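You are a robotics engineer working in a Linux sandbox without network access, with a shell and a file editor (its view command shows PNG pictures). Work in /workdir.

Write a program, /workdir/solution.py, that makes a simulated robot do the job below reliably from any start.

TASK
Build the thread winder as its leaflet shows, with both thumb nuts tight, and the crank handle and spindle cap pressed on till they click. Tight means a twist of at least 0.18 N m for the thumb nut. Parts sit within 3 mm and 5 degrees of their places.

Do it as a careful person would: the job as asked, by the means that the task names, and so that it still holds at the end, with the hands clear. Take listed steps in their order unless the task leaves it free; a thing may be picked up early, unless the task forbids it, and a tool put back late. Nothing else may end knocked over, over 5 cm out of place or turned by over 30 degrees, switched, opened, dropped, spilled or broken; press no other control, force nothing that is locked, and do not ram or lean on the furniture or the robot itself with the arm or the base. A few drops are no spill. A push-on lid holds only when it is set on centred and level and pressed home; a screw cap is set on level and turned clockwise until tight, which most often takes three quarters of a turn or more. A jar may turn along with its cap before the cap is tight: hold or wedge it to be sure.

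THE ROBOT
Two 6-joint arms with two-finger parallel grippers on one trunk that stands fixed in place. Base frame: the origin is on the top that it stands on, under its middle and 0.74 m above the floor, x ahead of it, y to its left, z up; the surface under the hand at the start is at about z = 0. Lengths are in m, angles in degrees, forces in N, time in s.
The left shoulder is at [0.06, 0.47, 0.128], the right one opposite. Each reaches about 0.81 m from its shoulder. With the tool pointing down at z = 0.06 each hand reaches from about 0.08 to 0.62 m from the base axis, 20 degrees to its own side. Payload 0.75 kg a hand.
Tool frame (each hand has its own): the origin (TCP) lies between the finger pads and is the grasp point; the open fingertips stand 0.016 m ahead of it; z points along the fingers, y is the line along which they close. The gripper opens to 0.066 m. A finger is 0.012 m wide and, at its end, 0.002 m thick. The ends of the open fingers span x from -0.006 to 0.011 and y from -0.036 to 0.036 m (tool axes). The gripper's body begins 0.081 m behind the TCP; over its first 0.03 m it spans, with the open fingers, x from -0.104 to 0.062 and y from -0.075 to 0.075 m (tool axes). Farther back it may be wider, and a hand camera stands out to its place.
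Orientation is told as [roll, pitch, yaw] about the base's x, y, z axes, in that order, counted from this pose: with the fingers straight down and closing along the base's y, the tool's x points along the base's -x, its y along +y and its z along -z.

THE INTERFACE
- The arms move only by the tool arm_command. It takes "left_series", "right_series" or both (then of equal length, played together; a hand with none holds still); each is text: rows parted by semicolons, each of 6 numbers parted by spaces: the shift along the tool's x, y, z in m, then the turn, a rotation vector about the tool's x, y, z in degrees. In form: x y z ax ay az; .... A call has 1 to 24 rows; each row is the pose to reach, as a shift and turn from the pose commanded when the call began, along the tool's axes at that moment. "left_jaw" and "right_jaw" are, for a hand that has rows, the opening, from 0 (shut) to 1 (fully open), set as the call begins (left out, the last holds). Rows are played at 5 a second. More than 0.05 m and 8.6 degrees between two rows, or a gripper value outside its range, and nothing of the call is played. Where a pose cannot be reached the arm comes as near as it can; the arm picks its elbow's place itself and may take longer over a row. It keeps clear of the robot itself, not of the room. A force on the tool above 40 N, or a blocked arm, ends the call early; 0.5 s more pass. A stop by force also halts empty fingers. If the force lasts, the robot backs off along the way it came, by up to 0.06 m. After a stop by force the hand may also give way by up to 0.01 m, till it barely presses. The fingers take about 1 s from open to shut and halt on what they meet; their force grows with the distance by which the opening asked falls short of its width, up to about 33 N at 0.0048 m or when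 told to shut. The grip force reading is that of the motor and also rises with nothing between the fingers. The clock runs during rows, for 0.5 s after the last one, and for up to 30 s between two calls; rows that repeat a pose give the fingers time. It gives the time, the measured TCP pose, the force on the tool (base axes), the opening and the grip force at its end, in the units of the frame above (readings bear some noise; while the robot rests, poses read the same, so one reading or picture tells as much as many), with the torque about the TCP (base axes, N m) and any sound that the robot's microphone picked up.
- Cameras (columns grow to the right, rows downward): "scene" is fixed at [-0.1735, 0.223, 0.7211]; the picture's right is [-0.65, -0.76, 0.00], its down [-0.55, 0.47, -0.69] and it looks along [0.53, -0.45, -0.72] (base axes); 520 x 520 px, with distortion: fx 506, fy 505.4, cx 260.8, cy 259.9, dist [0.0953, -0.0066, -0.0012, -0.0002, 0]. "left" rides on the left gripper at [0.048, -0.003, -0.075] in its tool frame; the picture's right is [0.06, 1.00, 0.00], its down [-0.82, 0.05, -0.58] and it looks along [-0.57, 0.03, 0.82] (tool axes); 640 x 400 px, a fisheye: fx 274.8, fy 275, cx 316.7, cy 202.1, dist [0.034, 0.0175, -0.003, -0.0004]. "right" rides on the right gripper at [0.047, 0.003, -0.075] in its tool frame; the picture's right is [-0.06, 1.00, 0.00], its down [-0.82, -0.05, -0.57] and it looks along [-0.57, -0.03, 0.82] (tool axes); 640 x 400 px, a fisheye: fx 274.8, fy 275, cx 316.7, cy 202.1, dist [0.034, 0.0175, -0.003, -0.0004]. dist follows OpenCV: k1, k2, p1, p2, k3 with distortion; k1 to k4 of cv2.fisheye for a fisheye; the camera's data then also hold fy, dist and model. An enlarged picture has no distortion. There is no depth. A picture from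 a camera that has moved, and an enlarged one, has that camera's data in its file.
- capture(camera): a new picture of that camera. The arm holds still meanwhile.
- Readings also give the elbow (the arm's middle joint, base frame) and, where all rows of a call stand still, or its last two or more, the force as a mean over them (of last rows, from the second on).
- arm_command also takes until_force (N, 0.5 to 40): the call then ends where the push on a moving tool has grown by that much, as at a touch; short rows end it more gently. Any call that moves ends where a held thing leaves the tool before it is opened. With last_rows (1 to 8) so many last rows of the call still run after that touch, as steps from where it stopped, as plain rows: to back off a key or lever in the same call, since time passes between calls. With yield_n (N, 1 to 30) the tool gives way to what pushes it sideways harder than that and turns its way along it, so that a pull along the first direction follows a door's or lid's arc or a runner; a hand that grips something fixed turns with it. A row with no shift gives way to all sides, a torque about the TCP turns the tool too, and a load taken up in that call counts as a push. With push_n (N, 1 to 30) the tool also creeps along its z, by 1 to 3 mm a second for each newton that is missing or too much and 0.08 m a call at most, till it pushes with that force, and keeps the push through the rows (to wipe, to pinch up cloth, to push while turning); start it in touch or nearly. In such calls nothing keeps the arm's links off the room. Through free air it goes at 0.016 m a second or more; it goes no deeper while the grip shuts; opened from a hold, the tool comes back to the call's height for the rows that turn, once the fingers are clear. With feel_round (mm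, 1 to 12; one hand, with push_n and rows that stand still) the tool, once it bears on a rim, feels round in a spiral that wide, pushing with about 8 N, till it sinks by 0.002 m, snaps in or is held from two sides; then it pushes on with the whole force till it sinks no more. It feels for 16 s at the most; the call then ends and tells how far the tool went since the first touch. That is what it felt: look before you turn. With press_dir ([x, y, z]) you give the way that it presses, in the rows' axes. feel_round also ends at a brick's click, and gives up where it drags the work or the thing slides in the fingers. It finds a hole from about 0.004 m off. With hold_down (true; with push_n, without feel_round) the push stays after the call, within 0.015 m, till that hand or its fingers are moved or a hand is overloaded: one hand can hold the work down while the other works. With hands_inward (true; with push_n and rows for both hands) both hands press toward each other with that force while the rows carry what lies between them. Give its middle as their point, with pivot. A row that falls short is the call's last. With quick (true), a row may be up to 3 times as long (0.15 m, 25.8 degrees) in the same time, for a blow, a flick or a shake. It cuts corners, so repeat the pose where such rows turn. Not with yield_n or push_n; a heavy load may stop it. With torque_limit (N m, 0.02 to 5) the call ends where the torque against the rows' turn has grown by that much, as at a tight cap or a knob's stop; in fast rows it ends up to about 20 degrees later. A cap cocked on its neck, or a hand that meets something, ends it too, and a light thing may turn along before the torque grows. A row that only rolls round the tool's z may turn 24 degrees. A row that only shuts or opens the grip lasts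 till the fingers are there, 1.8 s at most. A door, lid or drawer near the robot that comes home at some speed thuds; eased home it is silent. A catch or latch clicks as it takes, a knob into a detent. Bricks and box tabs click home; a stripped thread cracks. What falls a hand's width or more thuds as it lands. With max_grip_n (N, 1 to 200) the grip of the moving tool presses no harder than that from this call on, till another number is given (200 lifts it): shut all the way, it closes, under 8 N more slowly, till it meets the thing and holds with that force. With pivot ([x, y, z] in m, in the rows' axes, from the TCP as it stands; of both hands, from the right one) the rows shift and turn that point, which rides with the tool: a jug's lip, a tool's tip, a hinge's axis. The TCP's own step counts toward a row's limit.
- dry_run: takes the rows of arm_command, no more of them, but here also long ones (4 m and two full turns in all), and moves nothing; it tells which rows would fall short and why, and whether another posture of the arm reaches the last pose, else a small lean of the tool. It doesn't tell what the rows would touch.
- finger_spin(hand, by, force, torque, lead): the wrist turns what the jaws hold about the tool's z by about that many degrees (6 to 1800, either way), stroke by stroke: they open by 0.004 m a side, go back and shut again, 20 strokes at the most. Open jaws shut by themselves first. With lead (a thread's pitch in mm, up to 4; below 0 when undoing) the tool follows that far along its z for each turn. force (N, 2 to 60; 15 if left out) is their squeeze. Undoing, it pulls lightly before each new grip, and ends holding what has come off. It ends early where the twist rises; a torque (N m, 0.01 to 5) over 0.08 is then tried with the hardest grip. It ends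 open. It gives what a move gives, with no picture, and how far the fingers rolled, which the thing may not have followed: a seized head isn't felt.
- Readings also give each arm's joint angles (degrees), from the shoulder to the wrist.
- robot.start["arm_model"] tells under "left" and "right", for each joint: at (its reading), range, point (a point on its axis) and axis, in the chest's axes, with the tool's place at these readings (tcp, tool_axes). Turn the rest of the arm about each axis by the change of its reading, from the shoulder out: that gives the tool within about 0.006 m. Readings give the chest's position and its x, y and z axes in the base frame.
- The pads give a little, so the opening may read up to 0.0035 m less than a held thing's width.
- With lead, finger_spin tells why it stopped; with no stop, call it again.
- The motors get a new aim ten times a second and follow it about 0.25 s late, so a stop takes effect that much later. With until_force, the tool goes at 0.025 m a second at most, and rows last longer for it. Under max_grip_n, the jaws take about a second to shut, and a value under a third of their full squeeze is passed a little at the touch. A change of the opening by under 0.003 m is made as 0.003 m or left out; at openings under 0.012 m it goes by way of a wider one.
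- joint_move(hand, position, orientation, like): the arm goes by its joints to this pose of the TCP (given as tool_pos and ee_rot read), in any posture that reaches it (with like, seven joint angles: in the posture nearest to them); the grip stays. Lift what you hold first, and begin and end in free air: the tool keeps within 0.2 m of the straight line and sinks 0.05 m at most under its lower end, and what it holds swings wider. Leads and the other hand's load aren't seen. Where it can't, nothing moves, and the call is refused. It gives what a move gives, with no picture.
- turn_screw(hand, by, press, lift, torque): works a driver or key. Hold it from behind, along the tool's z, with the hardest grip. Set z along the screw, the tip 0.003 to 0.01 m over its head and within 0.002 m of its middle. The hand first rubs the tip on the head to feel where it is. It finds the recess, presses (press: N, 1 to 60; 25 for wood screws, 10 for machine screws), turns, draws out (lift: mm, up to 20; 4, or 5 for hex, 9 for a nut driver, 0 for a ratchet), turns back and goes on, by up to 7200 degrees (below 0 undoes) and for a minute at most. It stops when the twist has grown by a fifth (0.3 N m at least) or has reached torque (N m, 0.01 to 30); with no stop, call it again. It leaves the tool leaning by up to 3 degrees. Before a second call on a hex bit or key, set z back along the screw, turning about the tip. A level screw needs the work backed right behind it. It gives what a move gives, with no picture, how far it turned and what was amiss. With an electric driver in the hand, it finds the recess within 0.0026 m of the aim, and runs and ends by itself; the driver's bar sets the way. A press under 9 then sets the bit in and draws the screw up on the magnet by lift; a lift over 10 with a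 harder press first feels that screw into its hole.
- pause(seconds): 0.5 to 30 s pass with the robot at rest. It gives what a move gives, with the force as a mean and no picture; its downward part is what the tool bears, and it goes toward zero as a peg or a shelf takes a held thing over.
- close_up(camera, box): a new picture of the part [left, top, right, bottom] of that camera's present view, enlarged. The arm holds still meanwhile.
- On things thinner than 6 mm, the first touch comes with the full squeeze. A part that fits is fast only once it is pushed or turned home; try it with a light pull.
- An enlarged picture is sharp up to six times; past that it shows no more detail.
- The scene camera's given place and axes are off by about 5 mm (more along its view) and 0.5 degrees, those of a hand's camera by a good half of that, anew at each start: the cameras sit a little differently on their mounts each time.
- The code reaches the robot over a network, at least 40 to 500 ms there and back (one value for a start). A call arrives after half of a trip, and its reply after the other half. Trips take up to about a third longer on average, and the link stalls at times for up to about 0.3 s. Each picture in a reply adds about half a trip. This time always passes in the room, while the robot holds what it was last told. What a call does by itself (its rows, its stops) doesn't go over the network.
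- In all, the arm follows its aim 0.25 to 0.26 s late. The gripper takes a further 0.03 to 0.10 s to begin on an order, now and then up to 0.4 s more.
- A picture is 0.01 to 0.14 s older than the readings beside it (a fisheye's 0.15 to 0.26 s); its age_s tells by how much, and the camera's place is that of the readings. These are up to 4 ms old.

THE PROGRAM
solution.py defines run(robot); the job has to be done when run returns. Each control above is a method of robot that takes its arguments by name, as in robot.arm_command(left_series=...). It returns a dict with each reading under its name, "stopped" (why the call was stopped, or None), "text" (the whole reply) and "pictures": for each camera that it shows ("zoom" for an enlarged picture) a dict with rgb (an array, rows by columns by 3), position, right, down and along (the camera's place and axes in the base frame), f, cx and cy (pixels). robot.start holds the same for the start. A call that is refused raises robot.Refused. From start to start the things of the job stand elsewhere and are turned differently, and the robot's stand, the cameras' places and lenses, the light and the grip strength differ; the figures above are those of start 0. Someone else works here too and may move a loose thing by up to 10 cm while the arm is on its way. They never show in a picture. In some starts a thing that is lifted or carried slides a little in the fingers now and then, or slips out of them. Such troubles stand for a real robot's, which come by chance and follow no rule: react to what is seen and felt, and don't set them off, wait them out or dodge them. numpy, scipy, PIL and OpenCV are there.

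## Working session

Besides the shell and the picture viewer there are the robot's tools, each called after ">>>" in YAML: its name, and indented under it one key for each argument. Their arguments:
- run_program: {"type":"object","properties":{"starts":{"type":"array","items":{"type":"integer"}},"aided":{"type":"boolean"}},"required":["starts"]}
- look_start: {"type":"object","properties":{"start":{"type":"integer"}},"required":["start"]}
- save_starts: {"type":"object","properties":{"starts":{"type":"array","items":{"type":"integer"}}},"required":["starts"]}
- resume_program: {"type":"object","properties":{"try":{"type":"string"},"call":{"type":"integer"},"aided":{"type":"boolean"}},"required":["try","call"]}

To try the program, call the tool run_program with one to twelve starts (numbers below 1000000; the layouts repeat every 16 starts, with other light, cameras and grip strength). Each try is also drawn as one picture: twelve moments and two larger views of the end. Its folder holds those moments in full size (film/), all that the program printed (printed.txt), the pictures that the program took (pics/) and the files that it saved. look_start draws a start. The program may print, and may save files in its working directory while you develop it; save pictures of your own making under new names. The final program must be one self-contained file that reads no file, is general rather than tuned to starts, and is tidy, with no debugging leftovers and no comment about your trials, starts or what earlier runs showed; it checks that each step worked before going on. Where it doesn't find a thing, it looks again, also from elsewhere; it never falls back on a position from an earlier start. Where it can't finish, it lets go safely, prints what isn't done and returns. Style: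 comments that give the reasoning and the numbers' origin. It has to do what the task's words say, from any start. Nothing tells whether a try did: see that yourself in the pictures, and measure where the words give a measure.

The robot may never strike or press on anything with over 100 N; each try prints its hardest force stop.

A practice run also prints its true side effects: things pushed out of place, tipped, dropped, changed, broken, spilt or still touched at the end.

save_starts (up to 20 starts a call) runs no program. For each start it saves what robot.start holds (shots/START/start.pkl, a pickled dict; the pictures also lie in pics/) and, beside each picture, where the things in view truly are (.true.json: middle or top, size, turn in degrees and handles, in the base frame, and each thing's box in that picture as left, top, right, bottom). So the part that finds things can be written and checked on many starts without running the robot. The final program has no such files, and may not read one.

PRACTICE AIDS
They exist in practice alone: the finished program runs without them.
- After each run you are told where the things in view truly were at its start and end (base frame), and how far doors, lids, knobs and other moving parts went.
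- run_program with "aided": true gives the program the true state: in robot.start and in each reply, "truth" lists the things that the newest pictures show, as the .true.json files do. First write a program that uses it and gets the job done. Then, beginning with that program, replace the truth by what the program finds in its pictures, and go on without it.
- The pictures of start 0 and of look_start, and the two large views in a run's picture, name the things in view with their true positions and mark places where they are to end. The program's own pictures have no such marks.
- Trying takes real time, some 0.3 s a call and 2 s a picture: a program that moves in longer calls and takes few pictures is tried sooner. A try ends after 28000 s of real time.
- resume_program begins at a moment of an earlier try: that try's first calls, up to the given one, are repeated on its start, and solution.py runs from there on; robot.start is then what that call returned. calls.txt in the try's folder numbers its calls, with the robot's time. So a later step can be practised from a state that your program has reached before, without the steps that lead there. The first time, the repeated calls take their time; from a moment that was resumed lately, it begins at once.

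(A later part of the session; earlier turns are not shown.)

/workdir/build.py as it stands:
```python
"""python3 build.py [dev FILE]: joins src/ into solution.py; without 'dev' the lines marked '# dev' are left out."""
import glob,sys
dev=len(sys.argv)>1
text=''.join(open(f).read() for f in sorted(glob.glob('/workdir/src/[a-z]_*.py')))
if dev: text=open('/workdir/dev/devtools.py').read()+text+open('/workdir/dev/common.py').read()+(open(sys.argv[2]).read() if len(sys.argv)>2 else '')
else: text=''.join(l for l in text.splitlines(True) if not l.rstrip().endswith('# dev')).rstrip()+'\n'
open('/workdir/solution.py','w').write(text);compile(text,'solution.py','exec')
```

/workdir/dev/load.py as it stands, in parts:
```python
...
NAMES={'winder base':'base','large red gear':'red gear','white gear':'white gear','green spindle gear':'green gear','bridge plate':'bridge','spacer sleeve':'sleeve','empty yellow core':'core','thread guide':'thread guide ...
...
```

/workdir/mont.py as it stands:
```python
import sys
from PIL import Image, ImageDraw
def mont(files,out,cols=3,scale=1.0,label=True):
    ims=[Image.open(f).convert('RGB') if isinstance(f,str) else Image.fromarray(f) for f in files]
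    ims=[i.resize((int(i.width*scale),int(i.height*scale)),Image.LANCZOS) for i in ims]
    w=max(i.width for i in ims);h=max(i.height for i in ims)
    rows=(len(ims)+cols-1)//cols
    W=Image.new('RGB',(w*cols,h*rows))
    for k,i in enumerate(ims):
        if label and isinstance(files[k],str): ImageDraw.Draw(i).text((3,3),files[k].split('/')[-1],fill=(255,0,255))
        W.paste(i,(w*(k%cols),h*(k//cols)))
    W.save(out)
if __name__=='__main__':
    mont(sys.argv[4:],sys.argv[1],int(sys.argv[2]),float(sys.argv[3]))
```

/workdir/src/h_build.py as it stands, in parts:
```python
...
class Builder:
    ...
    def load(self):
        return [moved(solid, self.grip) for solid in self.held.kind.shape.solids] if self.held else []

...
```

```bash
cd /workdir; cat dev/devtools.py; cat show.sh; ls dev; ls runs | tail -30; nproc; free -g
```

```text
# development helpers that the built development program gets in front
import sys,pickle,time,os
sys.path.insert(0,'/workdir')
import numpy as np, cv2
np.set_printoptions(suppress=True,linewidth=220,precision=2)
_LOG=open('log.txt','a');_N=[0]
def log(*a): print(*a,file=_LOG,flush=True)
def vec(T): return untwist(T)*[1,1,1,1/DEG,1/DEG,1/DEG]
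def snap(tag,views,items):
    _N[0]+=1;os.makedirs('fits',exist_ok=True)
    for i,view in enumerate(views):
        img=np.ascontiguousarray(view.rgb.copy())
        for it in items:
            P,uv,n=outline(view,it[0],it[1],it[2] if len(it)>2 else ())
            if len(P)==0: continue
            d,c=nearest_edges(view,uv,n,2)
            for u,dd,cc in zip(uv,d,c):
                cv2.circle(img,tuple(int(v) for v in u*16),12,(0,255,0) if abs(dd)<0.8 and cc>0.25 else (255,0,255),-1,cv2.LINE_AA,4)
        cv2.imwrite('fits/%03d_%d_%s.png'%(_N[0],i,tag.replace(' ','_')),img[...,::-1])
    log('    snap',_N[0],tag)
NAMES={'winder base':'base','large red gear':'red gear','white gear':'white gear','green spindle gear':'green gear','bridge plate':'bridge','spacer sleeve':'sleeve','empty yellow core':'core','thread guide':'thread guide','tension disc':'tension disc','teal thread spool':'spool','thumb nut':'thumb nut','crank handle':'crank','spindle cap':'cap'}
def true_things(truth):
    out=[]
    for t in truth:
        if t['name'] not in NAMES: continue
        k=NAMES[t['name']];T=flat(t['centre'][0]*1000,t['centre'][1]*1000,t['foot_top_z'][0]*1000,t['yaw']*DEG)
        if k=='white gear': T=T@flat(yaw=11.25*DEG)
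        if k=='crank': T=T@flat(18.6)
        out.append((k,T))
    return out
class Counter:
    """wraps the robot to count its calls"""
    def __init__(s,robot,n=0): s.__dict__.update(robot=robot,n=n,start=robot.start,Refused=robot.Refused)
    def __getattr__(s,name):
        f=getattr(s.robot,name)
        def call(**k):
            r=f(**k);s.n+=1;return r
        return call
def extra(reply): return [l for l in reply['text'].split('\n') if not l.startswith(('time_s','left_','right_','chest','right joints allow'))]
#!/bin/bash
# show.sh [dir] : the log without the single plays
d=${1:-$(ls -d /workdir/runs/* | tail -1)}; echo $d; grep -v "^      play.*\] *$" $d/log.txt | grep -v "^    snap" | sed 's/ sag \[.*//; s/\] sd \[/] sd[/; s/  */ /g' | cut -c1-${2:-170}
__pycache__
calib.pkl
common.py
devtools.py
fitarm.py
geo.py
kin.py
lib0.py
load.py
models0.py
models1.py
par1.pkl
par2.pkl
probe.pkl
probe2.pkl
probe3.pkl
r1.py
r2.py
selfc.py
survey.pkl
util.py
014_start23
015_start0
016_start0
017_start0
018_start0
019_start0
020_start0
021_start0
021_start3
022_start0
023_start0
024_start0
025_start0
026_start0
027_start0
028_start0
029_start0
030_start0
031_start0
032_start0
033_start0
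034_start0
035_start32
035_start33
035_start34
035_start35
035_start36
035_start37
035_start38
035_start39
2
               total        used        free      shared  buff/cache   available
Mem:               3           0           3           0           0           3
Swap:              0           0           0
```

View /workdir/start0/pics/000_scene.png

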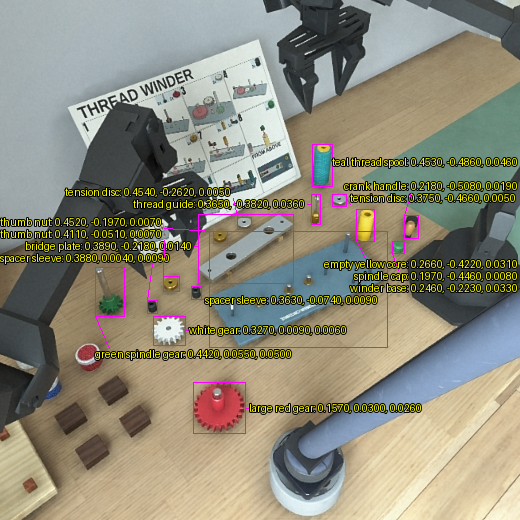

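```bash
cd /workdir; python3 build.py dev dev/r2.py; tail -12 solution.py
```

```text
    b.more=st.get('more')
    return robot,b,st['k']
def run(robot):
    robot.joint_move(hand='left',position=[0.2,0.4,0.28],orientation=[0,0,0])
    robot.joint_move(hand='right',position=[0.3,-0.62,0.3],orientation=[0,0,-30])
    lens=View(robot.start['pictures']['scene']);out={'truth':robot.start['truth'],'scene':robot.start['pictures']['scene'],'zooms':[]}
    tiles=[((70,620),(-600,120))]+[((x,x+240),(y,y+260)) for x in (70,280) for y in (-600,-370,-140)]
    for xs,ys in tiles:
        p=lens.project(np.array(corners(xs,ys,(0,60))));mid=(p.min(0)+p.max(0))/2;half=min(np.ptp(p,axis=0).max()/2,259);mid=np.clip(mid,half,520-half)
        box=[int(v) for v in np.r_[mid-half,mid+half]];r=robot.close_up(camera='scene',box=box);out['zooms'].append(r['pictures']['zoom']);log(box,r['pictures']['zoom']['rgb'].shape)
    out['truth2']=r.get('truth')
    pickle.dump(out,open('scene.pkl','wb'))
```

>>> run_program:
  starts: [40,41,42,43,44,45,46,47]
  aided: true

```text
start 40: the program ran to its end; ended at 8 s after 9 calls; force stops 0; side effects: none; picture: runs/036_start40/film.png
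truly, at the start (base frame, m): winder base middle [0.238, -0.214, 0.033], turned -70.0 degrees; large red gear middle [0.139, 0.012, 0.026], turned -92.0 degrees; white gear middle [0.302, 0.047, 0.006], turned -60.0 degrees; green spindle gear middle [0.49, 0.042, 0.05], turned -93.0 degrees; bridge plate middle [0.394, -0.193, 0.014], turned -92.0 degrees; spacer sleeve middle [0.395, 0.042, 0.009], turned -117.0 degrees; spacer sleeve middle [0.376, -0.026, 0.009], turned -126.0 degrees; empty yellow core middle [0.37, -0.469, 0.031], turned -71.0 degrees; thread guide middle [0.345, -0.418, 0.036], turned -119.0 degrees; tension disc middle [0.39, -0.357, 0.005], turned -76.0 degrees; tension disc middle [0.457, -0.347, 0.005], turned -89.0 degrees; teal thread spool middle [0.429, -0.468, 0.046], turned -61.0 degrees; thumb nut middle [0.46, -0.132, 0.007], turned 84.0 degrees; thumb nut middle [0.456, -0.232, 0.007], turned 79.0 degrees; crank handle middle [0.211, -0.46, 0.019], turned -52.0 degrees; spindle cap middle [0.388, -0.402, 0.008], turned 85.0 degrees
truly, at the end (base frame, m): winder base middle [0.238, -0.214, 0.033], turned -70.0 degrees; large red gear middle [0.139, 0.012, 0.026], turned -92.0 degrees; white gear middle [0.302, 0.047, 0.006], turned -60.0 degrees; green spindle gear middle [0.49, 0.042, 0.05], turned -93.0 degrees; bridge plate middle [0.394, -0.193, 0.014], turned -92.0 degrees; spacer sleeve middle [0.395, 0.042, 0.009], turned -117.0 degrees; spacer sleeve middle [0.376, -0.026, 0.009], turned -126.0 degrees; empty yellow core middle [0.37, -0.469, 0.031], turned -71.0 degrees; thread guide middle [0.345, -0.418, 0.036], turned -119.0 degrees; tension disc middle [0.39, -0.357, 0.005], turned -76.0 degrees; tension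 disc middle [0.457, -0.347, 0.005], turned -89.0 degrees; teal thread spool middle [0.429, -0.468, 0.046], turned -61.0 degrees; thumb nut middle [0.46, -0.132, 0.007], turned 84.0 degrees; thumb nut middle [0.456, -0.232, 0.007], turned 79.0 degrees; crank handle middle [0.211, -0.46, 0.019], turned -52.0 degrees; spindle cap middle [0.388, -0.402, 0.008], turned 85.0 degrees

start 41: the program ran to its end; ended at 6 s after 9 calls; force stops 0; side effects: none; picture: runs/036_start41/film.png
truly, at the start (base frame, m): winder base middle [0.25, -0.213, 0.033], turned -91.0 degrees; large red gear middle [0.217, 0.026, 0.026], turned -108.0 degrees; white gear middle [0.322, 0.019, 0.006], turned -67.0 degrees; green spindle gear middle [0.396, 0.057, 0.05], turned -92.0 degrees; bridge plate middle [0.37, -0.182, 0.014], turned -83.0 degrees; spacer sleeve middle [0.462, -0.019, 0.009], turned -73.0 degrees; spacer sleeve middle [0.459, -0.085, 0.009], turned -85.0 degrees; empty yellow core middle [0.332, -0.475, 0.031], turned -56.0 degrees; thread guide middle [0.352, -0.334, 0.036], turned -81.0 degrees; tension disc middle [0.437, -0.279, 0.005], turned -95.0 degrees; tension disc middle [0.39, -0.448, 0.005], turned -79.0 degrees; teal thread spool middle [0.397, -0.392, 0.046], turned -83.0 degrees; thumb nut middle [0.439, -0.137, 0.007], turned 110.0 degrees; thumb nut middle [0.452, -0.201, 0.007], turned 71.0 degrees; crank handle middle [0.234, -0.471, 0.019], turned -79.0 degrees; spindle cap middle [0.281, -0.5, 0.008], turned 96.0 degrees
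truly, at the end (base frame, m): winder base middle [0.25, -0.213, 0.033], turned -91.0 degrees; large red gear middle [0.217, 0.026, 0.026], turned -108.0 degrees; white gear middle [0.322, 0.019, 0.006], turned -67.0 degrees; green spindle gear middle [0.396, 0.057, 0.05], turned -92.0 degrees; bridge plate middle [0.37, -0.182, 0.014], turned -83.0 degrees; spacer sleeve middle [0.462, -0.019, 0.009], turned -73.0 degrees; spacer sleeve middle [0.459, -0.085, 0.009], turned -85.0 degrees; empty yellow core middle [0.332, -0.475, 0.031], turned -56.0 degrees; thread guide middle [0.352, -0.334, 0.036], turned -81.0 degrees; tension disc middle [0.437, -0.279, 0.005], turned -95.0 degrees; tension disc middle [0.39, -0.448, 0.005], turned -79.0 degrees; teal thread spool middle [0.397, -0.392, 0.046], turned -83.0 degrees; thumb nut middle [0.439, -0.137, 0.007], turned 110.0 degrees; thumb nut middle [0.452, -0.201, 0.007], turned 71.0 degrees; crank handle middle [0.234, -0.471, 0.019], turned -79.0 degrees; spindle cap middle [0.281, -0.5, 0.008], turned 96.0 degrees

start 42: the program ran to its end; ended at 7 s after 9 calls; force stops 0; side effects: none; picture: runs/036_start42/film.png
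truly, at the start (base frame, m): winder base middle [0.267, -0.218, 0.033], turned -83.0 degrees; large red gear middle [0.107, -0.067, 0.026], turned -71.0 degrees; white gear middle [0.369, 0.011, 0.006], turned -101.0 degrees; green spindle gear middle [0.44, 0.088, 0.05], turned -115.0 degrees; bridge plate middle [0.396, -0.193, 0.014], turned -90.0 degrees; spacer sleeve middle [0.441, 0.035, 0.009], turned -100.0 degrees; spacer sleeve middle [0.463, -0.071, 0.009], turned -116.0 degrees; empty yellow core middle [0.303, -0.437, 0.031], turned -66.0 degrees; thread guide middle [0.374, -0.354, 0.036], turned -121.0 degrees; tension disc middle [0.457, -0.261, 0.005], turned -81.0 degrees; tension disc middle [0.441, -0.344, 0.005], turned -55.0 degrees; teal thread spool middle [0.406, -0.513, 0.046], turned -72.0 degrees; thumb nut middle [0.456, -0.133, 0.007], turned 87.0 degrees; thumb nut middle [0.458, -0.192, 0.007], turned 98.0 degrees; crank handle middle [0.201, -0.462, 0.019], turned -123.0 degrees; spindle cap middle [0.259, -0.496, 0.008], turned 102.0 degrees
truly, at the end (base frame, m): winder base middle [0.267, -0.218, 0.033], turned -83.0 degrees; large red gear middle [0.107, -0.067, 0.026], turned -71.0 degrees; white gear middle [0.369, 0.011, 0.006], turned -101.0 degrees; green spindle gear middle [0.44, 0.088, 0.05], turned -115.0 degrees; bridge plate middle [0.396, -0.193, 0.014], turned -90.0 degrees; spacer sleeve middle [0.441, 0.035, 0.009], turned -100.0 degrees; spacer sleeve middle [0.463, -0.071, 0.009], turned -116.0 degrees; empty yellow core middle [0.303, -0.437, 0.031], turned -66.0 degrees; thread guide middle [0.374, -0.354, 0.036], turned -121.0 degrees; tension disc middle [0.457, -0.261, 0.005], turned -81.0 degrees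; tension disc middle [0.441, -0.344, 0.005], turned -55.0 degrees; teal thread spool middle [0.406, -0.513, 0.046], turned -72.0 degrees; thumb nut middle [0.456, -0.133, 0.007], turned 87.0 degrees; thumb nut middle [0.458, -0.192, 0.007], turned 98.0 degrees; crank handle middle [0.201, -0.462, 0.019], turned -123.0 degrees; spindle cap middle [0.259, -0.496, 0.008], turned 102.0 degrees

start 43: the program ran to its end; ended at 4 s after 9 calls; force stops 0; side effects: none; picture: runs/036_start43/film.png
truly, at the start (base frame, m): winder base middle [0.224, -0.249, 0.033], turned -94.0 degrees; large red gear middle [0.162, -0.01, 0.026], turned -79.0 degrees; white gear middle [0.342, 0.007, 0.006], turned -105.0 degrees; green spindle gear middle [0.454, 0.081, 0.05], turned -82.0 degrees; bridge plate middle [0.366, -0.232, 0.014], turned -94.0 degrees; spacer sleeve middle [0.462, 0.006, 0.009], turned -56.0 degrees; spacer sleeve middle [0.414, -0.066, 0.009], turned -125.0 degrees; empty yellow core middle [0.258, -0.446, 0.031], turned -85.0 degrees; thread guide middle [0.424, -0.389, 0.036], turned -68.0 degrees; tension disc middle [0.446, -0.234, 0.005], turned -105.0 degrees; tension disc middle [0.353, -0.421, 0.005], turned -83.0 degrees; teal thread spool middle [0.334, -0.514, 0.046], turned -81.0 degrees; thumb nut middle [0.332, -0.07, 0.007], turned 98.0 degrees; thumb nut middle [0.429, -0.164, 0.007], turned 98.0 degrees; crank handle middle [0.207, -0.478, 0.019], turned -103.0 degrees; spindle cap middle [0.196, -0.541, 0.008], turned 61.0 degrees
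truly, at the end (base frame, m): winder base middle [0.224, -0.249, 0.033], turned -94.0 degrees; large red gear middle [0.162, -0.01, 0.026], turned -79.0 degrees; white gear middle [0.342, 0.007, 0.006], turned -105.0 degrees; green spindle gear middle [0.454, 0.081, 0.05], turned -82.0 degrees; bridge plate middle [0.366, -0.232, 0.014], turned -94.0 degrees; spacer sleeve middle [0.462, 0.006, 0.009], turned -56.0 degrees; spacer sleeve middle [0.414, -0.066, 0.009], turned -125.0 degrees; empty yellow core middle [0.258, -0.446, 0.031], turned -85.0 degrees; thread guide middle [0.424, -0.389, 0.036], turned -68.0 degrees; tension disc middle [0.446, -0.234, 0.005], turned -105.0 degrees; tension disc middle [0.353, -0.421, 0.005], turned -83.0 degrees; teal thread spool middle [0.334, -0.514, 0.046], turned -81.0 degrees; thumb nut middle [0.332, -0.07, 0.007], turned 98.0 degrees; thumb nut middle [0.429, -0.164, 0.007], turned 98.0 degrees; crank handle middle [0.207, -0.478, 0.019], turned -103.0 degrees; spindle cap middle [0.196, -0.541, 0.008], turned 61.0 degrees

start 44: the program ran to its end; ended at 6 s after 9 calls; force stops 0; side effects: none; picture: runs/036_start44/film.png
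truly, at the start (base frame, m): winder base middle [0.266, -0.23, 0.033], turned -94.0 degrees; large red gear middle [0.241, -0.007, 0.026], turned -88.0 degrees; white gear middle [0.389, -0.047, 0.006], turned -110.0 degrees; green spindle gear middle [0.49, 0.038, 0.05], turned -101.0 degrees; bridge plate middle [0.378, -0.206, 0.014], turned -90.0 degrees; spacer sleeve middle [0.427, 0.042, 0.009], turned -68.0 degrees; spacer sleeve middle [0.379, 0.024, 0.009], turned -102.0 degrees; empty yellow core middle [0.267, -0.425, 0.031], turned -62.0 degrees; thread guide middle [0.409, -0.416, 0.036], turned -82.0 degrees; tension disc middle [0.456, -0.273, 0.005], turned -86.0 degrees; tension disc middle [0.454, -0.409, 0.005], turned -111.0 degrees; teal thread spool middle [0.368, -0.529, 0.046], turned -53.0 degrees; thumb nut middle [0.44, -0.152, 0.007], turned 74.0 degrees; thumb nut middle [0.46, -0.214, 0.007], turned 92.0 degrees; crank handle middle [0.21, -0.443, 0.019], turned -111.0 degrees; spindle cap middle [0.32, -0.458, 0.008], turned 103.0 degrees
truly, at the end (base frame, m): winder base middle [0.266, -0.23, 0.033], turned -94.0 degrees; large red gear middle [0.241, -0.007, 0.026], turned -88.0 degrees; white gear middle [0.389, -0.047, 0.006], turned -110.0 degrees; green spindle gear middle [0.49, 0.038, 0.05], turned -101.0 degrees; bridge plate middle [0.378, -0.206, 0.014], turned -90.0 degrees; spacer sleeve middle [0.427, 0.042, 0.009], turned -68.0 degrees; spacer sleeve middle [0.379, 0.024, 0.009], turned -102.0 degrees; empty yellow core middle [0.267, -0.425, 0.031], turned -62.0 degrees; thread guide middle [0.409, -0.416, 0.036], turned -82.0 degrees; tension disc middle [0.456, -0.273, 0.005], turned -86.0 degrees; tension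 disc middle [0.454, -0.409, 0.005], turned -111.0 degrees; teal thread spool middle [0.368, -0.529, 0.046], turned -53.0 degrees; thumb nut middle [0.44, -0.152, 0.007], turned 74.0 degrees; thumb nut middle [0.46, -0.214, 0.007], turned 92.0 degrees; crank handle middle [0.21, -0.443, 0.019], turned -111.0 degrees; spindle cap middle [0.32, -0.458, 0.008], turned 103.0 degrees

start 45: the program ran to its end; ended at 5 s after 9 calls; force stops 0; side effects: none; picture: runs/036_start45/film.png
truly, at the start (base frame, m): winder base middle [0.238, -0.231, 0.033], turned -71.0 degrees; large red gear middle [0.166, 0.026, 0.026], turned -108.0 degrees; white gear middle [0.36, -0.019, 0.006], turned -83.0 degrees; green spindle gear middle [0.474, 0.069, 0.05], turned -108.0 degrees; bridge plate middle [0.39, -0.185, 0.014], turned -90.0 degrees; spacer sleeve middle [0.356, 0.064, 0.009], turned -107.0 degrees; spacer sleeve middle [0.417, -0.026, 0.009], turned -87.0 degrees; empty yellow core middle [0.282, -0.432, 0.031], turned -65.0 degrees; thread guide middle [0.458, -0.405, 0.036], turned -102.0 degrees; tension disc middle [0.456, -0.28, 0.005], turned -91.0 degrees; tension disc middle [0.343, -0.469, 0.005], turned -123.0 degrees; teal thread spool middle [0.419, -0.482, 0.046], turned -94.0 degrees; thumb nut middle [0.462, -0.157, 0.007], turned 85.0 degrees; thumb nut middle [0.408, -0.326, 0.007], turned 73.0 degrees; crank handle middle [0.203, -0.469, 0.019], turned -88.0 degrees; spindle cap middle [0.377, -0.415, 0.008], turned 77.0 degrees
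truly, at the end (base frame, m): winder base middle [0.238, -0.231, 0.033], turned -71.0 degrees; large red gear middle [0.166, 0.026, 0.026], turned -108.0 degrees; white gear middle [0.36, -0.019, 0.006], turned -83.0 degrees; green spindle gear middle [0.474, 0.069, 0.05], turned -108.0 degrees; bridge plate middle [0.39, -0.185, 0.014], turned -90.0 degrees; spacer sleeve middle [0.356, 0.064, 0.009], turned -107.0 degrees; spacer sleeve middle [0.417, -0.026, 0.009], turned -87.0 degrees; empty yellow core middle [0.282, -0.432, 0.031], turned -65.0 degrees; thread guide middle [0.458, -0.405, 0.036], turned -102.0 degrees; tension disc middle [0.456, -0.28, 0.005], turned -91.0 degrees; tension disc middle [0.343, -0.469, 0.005], turned -123.0 degrees; teal thread spool middle [0.419, -0.482, 0.046], turned -94.0 degrees; thumb nut middle [0.462, -0.157, 0.007], turned 85.0 degrees; thumb nut middle [0.408, -0.326, 0.007], turned 73.0 degrees; crank handle middle [0.203, -0.469, 0.019], turned -88.0 degrees; spindle cap middle [0.377, -0.415, 0.008], turned 77.0 degrees

start 46: the program ran to its end; ended at 4 s after 9 calls; force stops 0; side effects: none; picture: runs/036_start46/film.png
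truly, at the start (base frame, m): winder base middle [0.223, -0.222, 0.033], turned -103.0 degrees; large red gear middle [0.141, 0.027, 0.026], turned -102.0 degrees; white gear middle [0.291, 0.028, 0.006], turned -59.0 degrees; green spindle gear middle [0.426, 0.08, 0.05], turned -72.0 degrees; bridge plate middle [0.381, -0.194, 0.014], turned -81.0 degrees; spacer sleeve middle [0.391, 0.011, 0.009], turned -83.0 degrees; spacer sleeve middle [0.454, -0.058, 0.009], turned -92.0 degrees; empty yellow core middle [0.258, -0.429, 0.031], turned -71.0 degrees; thread guide middle [0.379, -0.451, 0.036], turned -114.0 degrees; tension disc middle [0.455, -0.293, 0.005], turned -94.0 degrees; tension disc middle [0.459, -0.244, 0.005], turned -93.0 degrees; teal thread spool middle [0.371, -0.363, 0.046], turned -81.0 degrees; thumb nut middle [0.456, -0.139, 0.007], turned 99.0 degrees; thumb nut middle [0.452, -0.192, 0.007], turned 85.0 degrees; crank handle middle [0.183, -0.458, 0.019], turned -95.0 degrees; spindle cap middle [0.278, -0.532, 0.008], turned 88.0 degrees
truly, at the end (base frame, m): winder base middle [0.223, -0.222, 0.033], turned -103.0 degrees; large red gear middle [0.141, 0.027, 0.026], turned -102.0 degrees; white gear middle [0.291, 0.028, 0.006], turned -59.0 degrees; green spindle gear middle [0.426, 0.08, 0.05], turned -72.0 degrees; bridge plate middle [0.381, -0.194, 0.014], turned -81.0 degrees; spacer sleeve middle [0.391, 0.011, 0.009], turned -83.0 degrees; spacer sleeve middle [0.454, -0.058, 0.009], turned -92.0 degrees; empty yellow core middle [0.258, -0.429, 0.031], turned -71.0 degrees; thread guide middle [0.379, -0.451, 0.036], turned -114.0 degrees; tension disc middle [0.455, -0.293, 0.005], turned -94.0 degrees; tension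 disc middle [0.459, -0.244, 0.005], turned -93.0 degrees; teal thread spool middle [0.371, -0.363, 0.046], turned -81.0 degrees; thumb nut middle [0.456, -0.139, 0.007], turned 99.0 degrees; thumb nut middle [0.452, -0.192, 0.007], turned 85.0 degrees; crank handle middle [0.183, -0.458, 0.019], turned -95.0 degrees; spindle cap middle [0.278, -0.532, 0.008], turned 88.0 degrees

start 47: the program ran to its end; ended at 5 s after 9 calls; force stops 0; side effects: none; picture: runs/036_start47/film.png
truly, at the start (base frame, m): winder base middle [0.22, -0.219, 0.033], turned -108.0 degrees; large red gear middle [0.243, 0.033, 0.026], turned -104.0 degrees; white gear middle [0.39, -0.024, 0.006], turned -99.0 degrees; green spindle gear middle [0.407, 0.046, 0.05], turned -103.0 degrees; bridge plate middle [0.376, -0.251, 0.014], turned -85.0 degrees; spacer sleeve middle [0.473, 0.024, 0.009], turned -89.0 degrees; spacer sleeve middle [0.455, -0.077, 0.009], turned -91.0 degrees; empty yellow core middle [0.233, -0.422, 0.031], turned -68.0 degrees; thread guide middle [0.354, -0.437, 0.036], turned -98.0 degrees; tension disc middle [0.454, -0.264, 0.005], turned -79.0 degrees; tension disc middle [0.455, -0.315, 0.005], turned -86.0 degrees; teal thread spool middle [0.411, -0.42, 0.046], turned -95.0 degrees; thumb nut middle [0.382, -0.094, 0.007], turned 115.0 degrees; thumb nut middle [0.44, -0.123, 0.007], turned 108.0 degrees; crank handle middle [0.204, -0.497, 0.019], turned -76.0 degrees; spindle cap middle [0.33, -0.489, 0.008], turned 66.0 degrees
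truly, at the end (base frame, m): winder base middle [0.22, -0.219, 0.033], turned -108.0 degrees; large red gear middle [0.243, 0.033, 0.026], turned -104.0 degrees; white gear middle [0.39, -0.024, 0.006], turned -99.0 degrees; green spindle gear middle [0.407, 0.046, 0.05], turned -103.0 degrees; bridge plate middle [0.376, -0.251, 0.014], turned -85.0 degrees; spacer sleeve middle [0.473, 0.024, 0.009], turned -89.0 degrees; spacer sleeve middle [0.455, -0.077, 0.009], turned -91.0 degrees; empty yellow core middle [0.233, -0.422, 0.031], turned -68.0 degrees; thread guide middle [0.354, -0.437, 0.036], turned -98.0 degrees; tension disc middle [0.454, -0.264, 0.005], turned -79.0 degrees; tension disc middle [0.455, -0.315, 0.005], turned -86.0 degrees; teal thread spool middle [0.411, -0.42, 0.046], turned -95.0 degrees; thumb nut middle [0.382, -0.094, 0.007], turned 115.0 degrees; thumb nut middle [0.44, -0.123, 0.007], turned 108.0 degrees; crank handle middle [0.204, -0.497, 0.019], turned -76.0 degrees; spindle cap middle [0.33, -0.489, 0.008], turned 66.0 degrees
```

```bash
cd /workdir; cat > dev/scenes.py <<'E'
exec(open('/workdir/dev/load.py').read())
def scene(n): return pickle.load(open(glob.glob('/workdir/runs/03[56]_start%d/scene.pkl'%n)[0],'rb'))
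E
cat > /tmp/t.py <<'E'
exec(open('/workdir/dev/scenes.py').read())
ims=[scene(n)['zooms'][0]['rgb'] for n in range(32,48)]
big=np.vstack([np.hstack([cv2.resize(i,(400,400),interpolation=cv2.INTER_AREA) for i in ims[r*4:r*4+4]]) for r in range(4)])
cv2.imwrite('/tmp/a.png',big[...,::-1])
for n in range(32,48):
    s=scene(n)['scene'];print(n,np.array(s['position'])*1000,np.array(s['along']),s['f'],s.get('model'),np.array(s['dist']), sorted(set(t['name'] for t in scene(n)['truth'])-set(NAMES)))
E
rm -f /tmp/a.png; python3 /tmp/t.py
```

```text
32 [ -36.7 -882.4  590. ] [ 0.43  0.67 -0.61] 672.9 radial [ 0.1  -0.01 -0.   -0.    0.  ] []
33 [-110.8  419.5  989.7] [ 0.35 -0.55 -0.76] 678.9 radial [ 0.1  -0.01 -0.   -0.    0.  ] []
34 [-244.5  433.   883.6] [ 0.48 -0.56 -0.67] 681.1 radial [ 0.1  -0.01 -0.   -0.    0.  ] []
35 [129.1 328.1 800.1] [ 0.17 -0.58 -0.8 ] 470.0 radial [ 0.1  -0.01 -0.   -0.    0.  ] []
36 [-364.1 -759.5 1086.4] [ 0.53  0.47 -0.71] 681.1 radial [ 0.1  -0.01 -0.   -0.    0.  ] []
37 [-79.5 483.4 955.2] [ 0.29 -0.6  -0.75] 681.1 radial [ 0.1  -0.01 -0.   -0.    0.  ] []
38 [-260.1  563.5  798.3] [ 0.46 -0.65 -0.61] 681.1 radial [ 0.1  -0.01 -0.   -0.    0.  ] []
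39 [-159.   614.1  815.6] [ 0.5  -0.61 -0.61] 407.2 radial [ 0.1  -0.01 -0.   -0.    0.  ] []
40 [ -195.6 -1069.5   820. ] [ 0.39  0.7  -0.59] 681.1 radial [ 0.1  -0.01 -0.   -0.    0.  ] []
41 [-60.8 448.7 972.1] [ 0.28 -0.56 -0.77] 681.1 radial [ 0.1  -0.01 -0.   -0.    0.  ] []
42 [-93.8 544.8 901.2] [ 0.34 -0.63 -0.69] 681.1 radial [ 0.1  -0.01 -0.   -0.    0.  ] []
43 [-88.7 544.3 908. ] [ 0.32 -0.64 -0.7 ] 630.2 radial [ 0.1  -0.01 -0.   -0.    0.  ] []
44 [ -15.6 -217.5  964.2] [ 0.34 -0.   -0.94] 572.9 radial [ 0.1  -0.01 -0.   -0.    0.  ] []
45 [-250.6  475.8  868.1] [ 0.48 -0.56 -0.68] 651.6 radial [ 0.1  -0.01 -0.   -0.    0.  ] []
46 [  -21.7 -1270.8   622.6] [ 0.22  0.87 -0.44] 681.1 radial [ 0.1  -0.01 -0.   -0.    0.  ] []
47 [-298.6  565.9  737.7] [ 0.55 -0.66 -0.52] 681.1 radial [ 0.1  -0.01 -0.   -0.    0.  ] []
```

View /tmp/a.png

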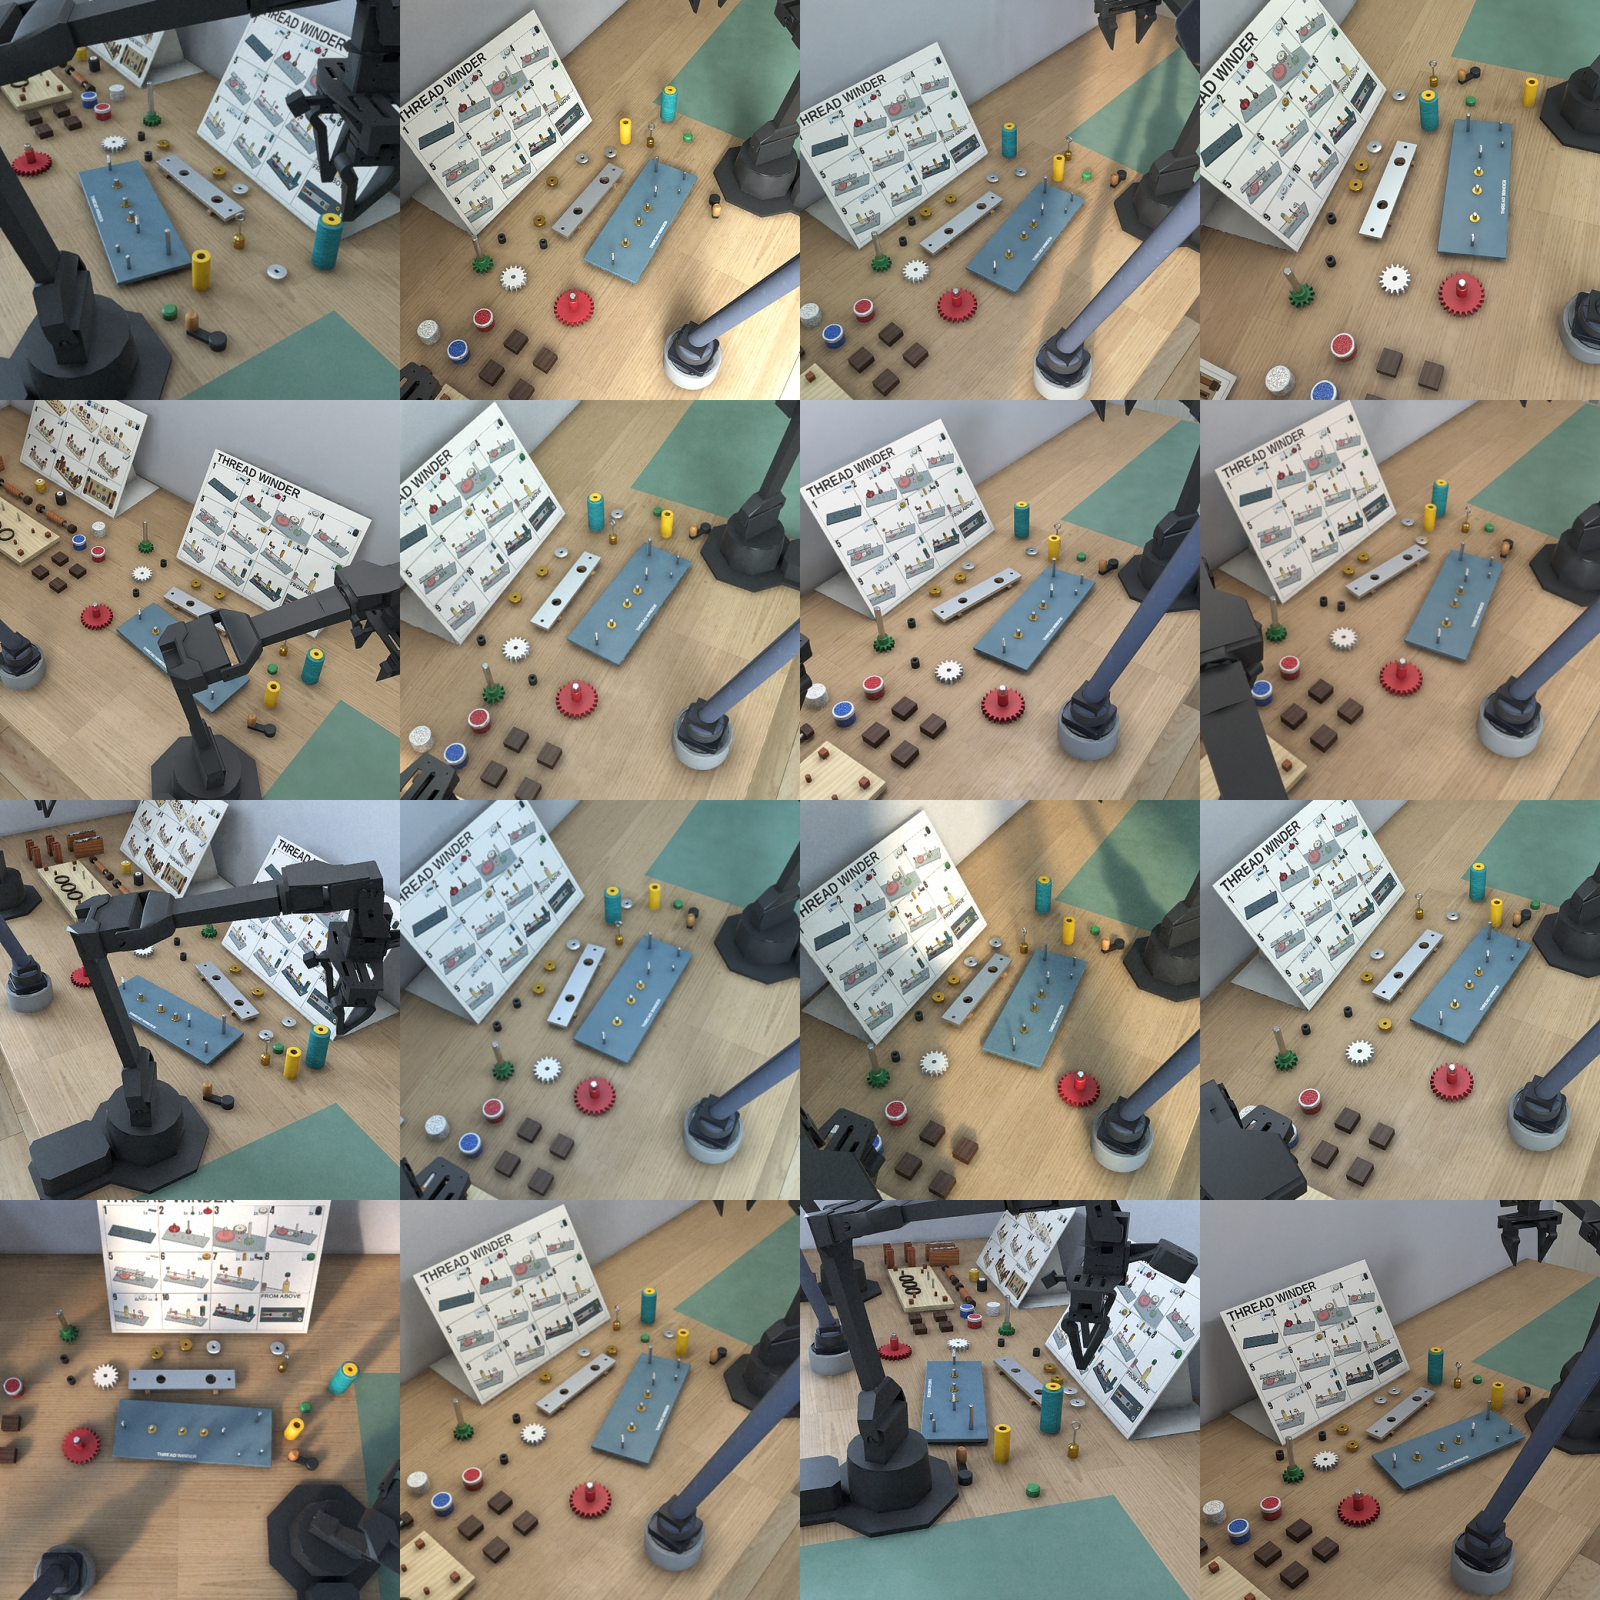

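```bash
cd /workdir; python3 - <<'E'
exec(open('/workdir/dev/load.py').read())
d=pickle.load(open('dev/survey.pkl','rb'))
def desc(x,i=0):
    if isinstance(x,dict): return '{'+', '.join('%s: %s'%(k,desc(v,i+1)) for k,v in list(x.items())[:4])+' ..%d}'%len(x) if i<3 else '{..}'
    if isinstance(x,(list,tuple)): return '[%d x %s]'%(len(x),', '.join(desc(v,i+1) for v in x[:3]) if len(x) and i<3 else '')
    if isinstance(x,np.ndarray): return 'arr'+str(x.shape)
    return repr(x)[:20]
print(desc(d)[:900])
E
ls runs | head -40 | tr '\n' ' '; ls runs/014_start23 runs/014_start23/pics | head -50 | tr '\n' ' '
```

```text
{16: {views: [8 x [2 x ], [2 x ], [2 x ]], things: [16 x [2 x ], [2 x ], [2 x ]], base: arr(4, 4), shoulder: arr(3,) ..5}, 17: {views: [8 x [2 x ], [2 x ], [2 x ]], things: [16 x [2 x ], [2 x ], [2 x ]], base: arr(4, 4), shoulder: arr(3,) ..5}, 18: {views: [8 x [2 x ], [2 x ], [2 x ]], things: [16 x [2 x ], [2 x ], [2 x ]], base: arr(4, 4), shoulder: arr(3,) ..5}, 19: {views: [8 x [2 x ], [2 x ], [2 x ]], things: [16 x [2 x ], [2 x ], [2 x ]], base: arr(4, 4), shoulder: arr(3,) ..5} ..8}
002_start1 003_start1 004_start2 005_start5 006_start5 007_start5 008_start0 008_start2 008_start5 008_start7 009_start2 009_start3 009_start5 009_start6 010_start2 010_start3 010_start5 010_start6 011_start2 011_start5 012_start5 013_start5 014_start16 014_start17 014_start18 014_start19 014_start20 014_start21 014_start22 014_start23 015_start0 016_start0 017_start0 018_start0 019_start0 020_start0 021_start0 021_start3 022_start0 023_start0 runs/014_start23: calls.txt film film.png log.txt out.pkl pics printed.txt solution.py  runs/014_start23/pics: 000_left.json 000_left.png 000_right.json 000_right.png 000_scene.json 000_scene.png 004_right.json 004_right.png 005_zoom.json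 005_zoom.png 009_right.json 009_right.png 010_zoom.json 010_zoom.png 013_right.json 013_right.png 015_zoom.json 015_zoom.png 018_right.json 018_right.png 022_right.json 022_right.png 026_right.json 026_right.png 027_zoom.json 027_zoom.png 030_right.json 030_right.png 034_right.json 034_right.png 037_right.json 037_right.png 039_zoom.json 039_zoom.png 
```

```bash
cd /workdir; sed -n '/^def run/,$p' runs/014_start23/solution.py | cut -c1-220; rm -f /tmp/a.png; python3 mont.py /tmp/a.png 3 0.75 runs/014_start23/pics/0{04,09,13,18,22,26,30,34,37}_right.png
```

```text
def run(robot):
    a=Arm(robot,'right'); out=[]
    B=np.array([t for t in robot.start['truth'] if t['name']=='winder base'][0]['centre'])
    l=Arm(robot,'left'); l.jm([0.2,0.4,0.28],[0,0,0])
    def shot(tag,boxes=()):
        r=robot.pause(seconds=0.5)
        out.append((tag,r,[robot.capture(camera='right')['pictures']['right']]+[robot.close_up(camera='right',box=b)['pictures']['zoom'] for b in boxes]))
    for p,rpy in (([0.27,-0.22,0.27],[0,15,0]),([0.27,-0.45,0.27],[0,15,0]),([0.27,-0.02,0.25],[0,10,0])):
        a.jm(p,rpy);shot('survey',[[140,40,500,400]])
    a.jm([0.33,-0.22,0.25],[0,-10,0]);shot('leaf')
    for yaw,dy,tilt in ((-90,0.05,0),(90,-0.05,0),(0,0,0),(-60,0.06,20)):
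        a.jm([B[0]-(0.02 if yaw==0 else 0),B[1]+dy,0.15],[0,tilt,yaw]);shot('calib',[[190,90,450,350]] if yaw==90 else [])
    a.go(a.cp,jaw=0.3,hold=6);shot('fing',[[190,90,450,350]])
    pickle.dump((robot.start,out),open('out.pkl','wb'))
```

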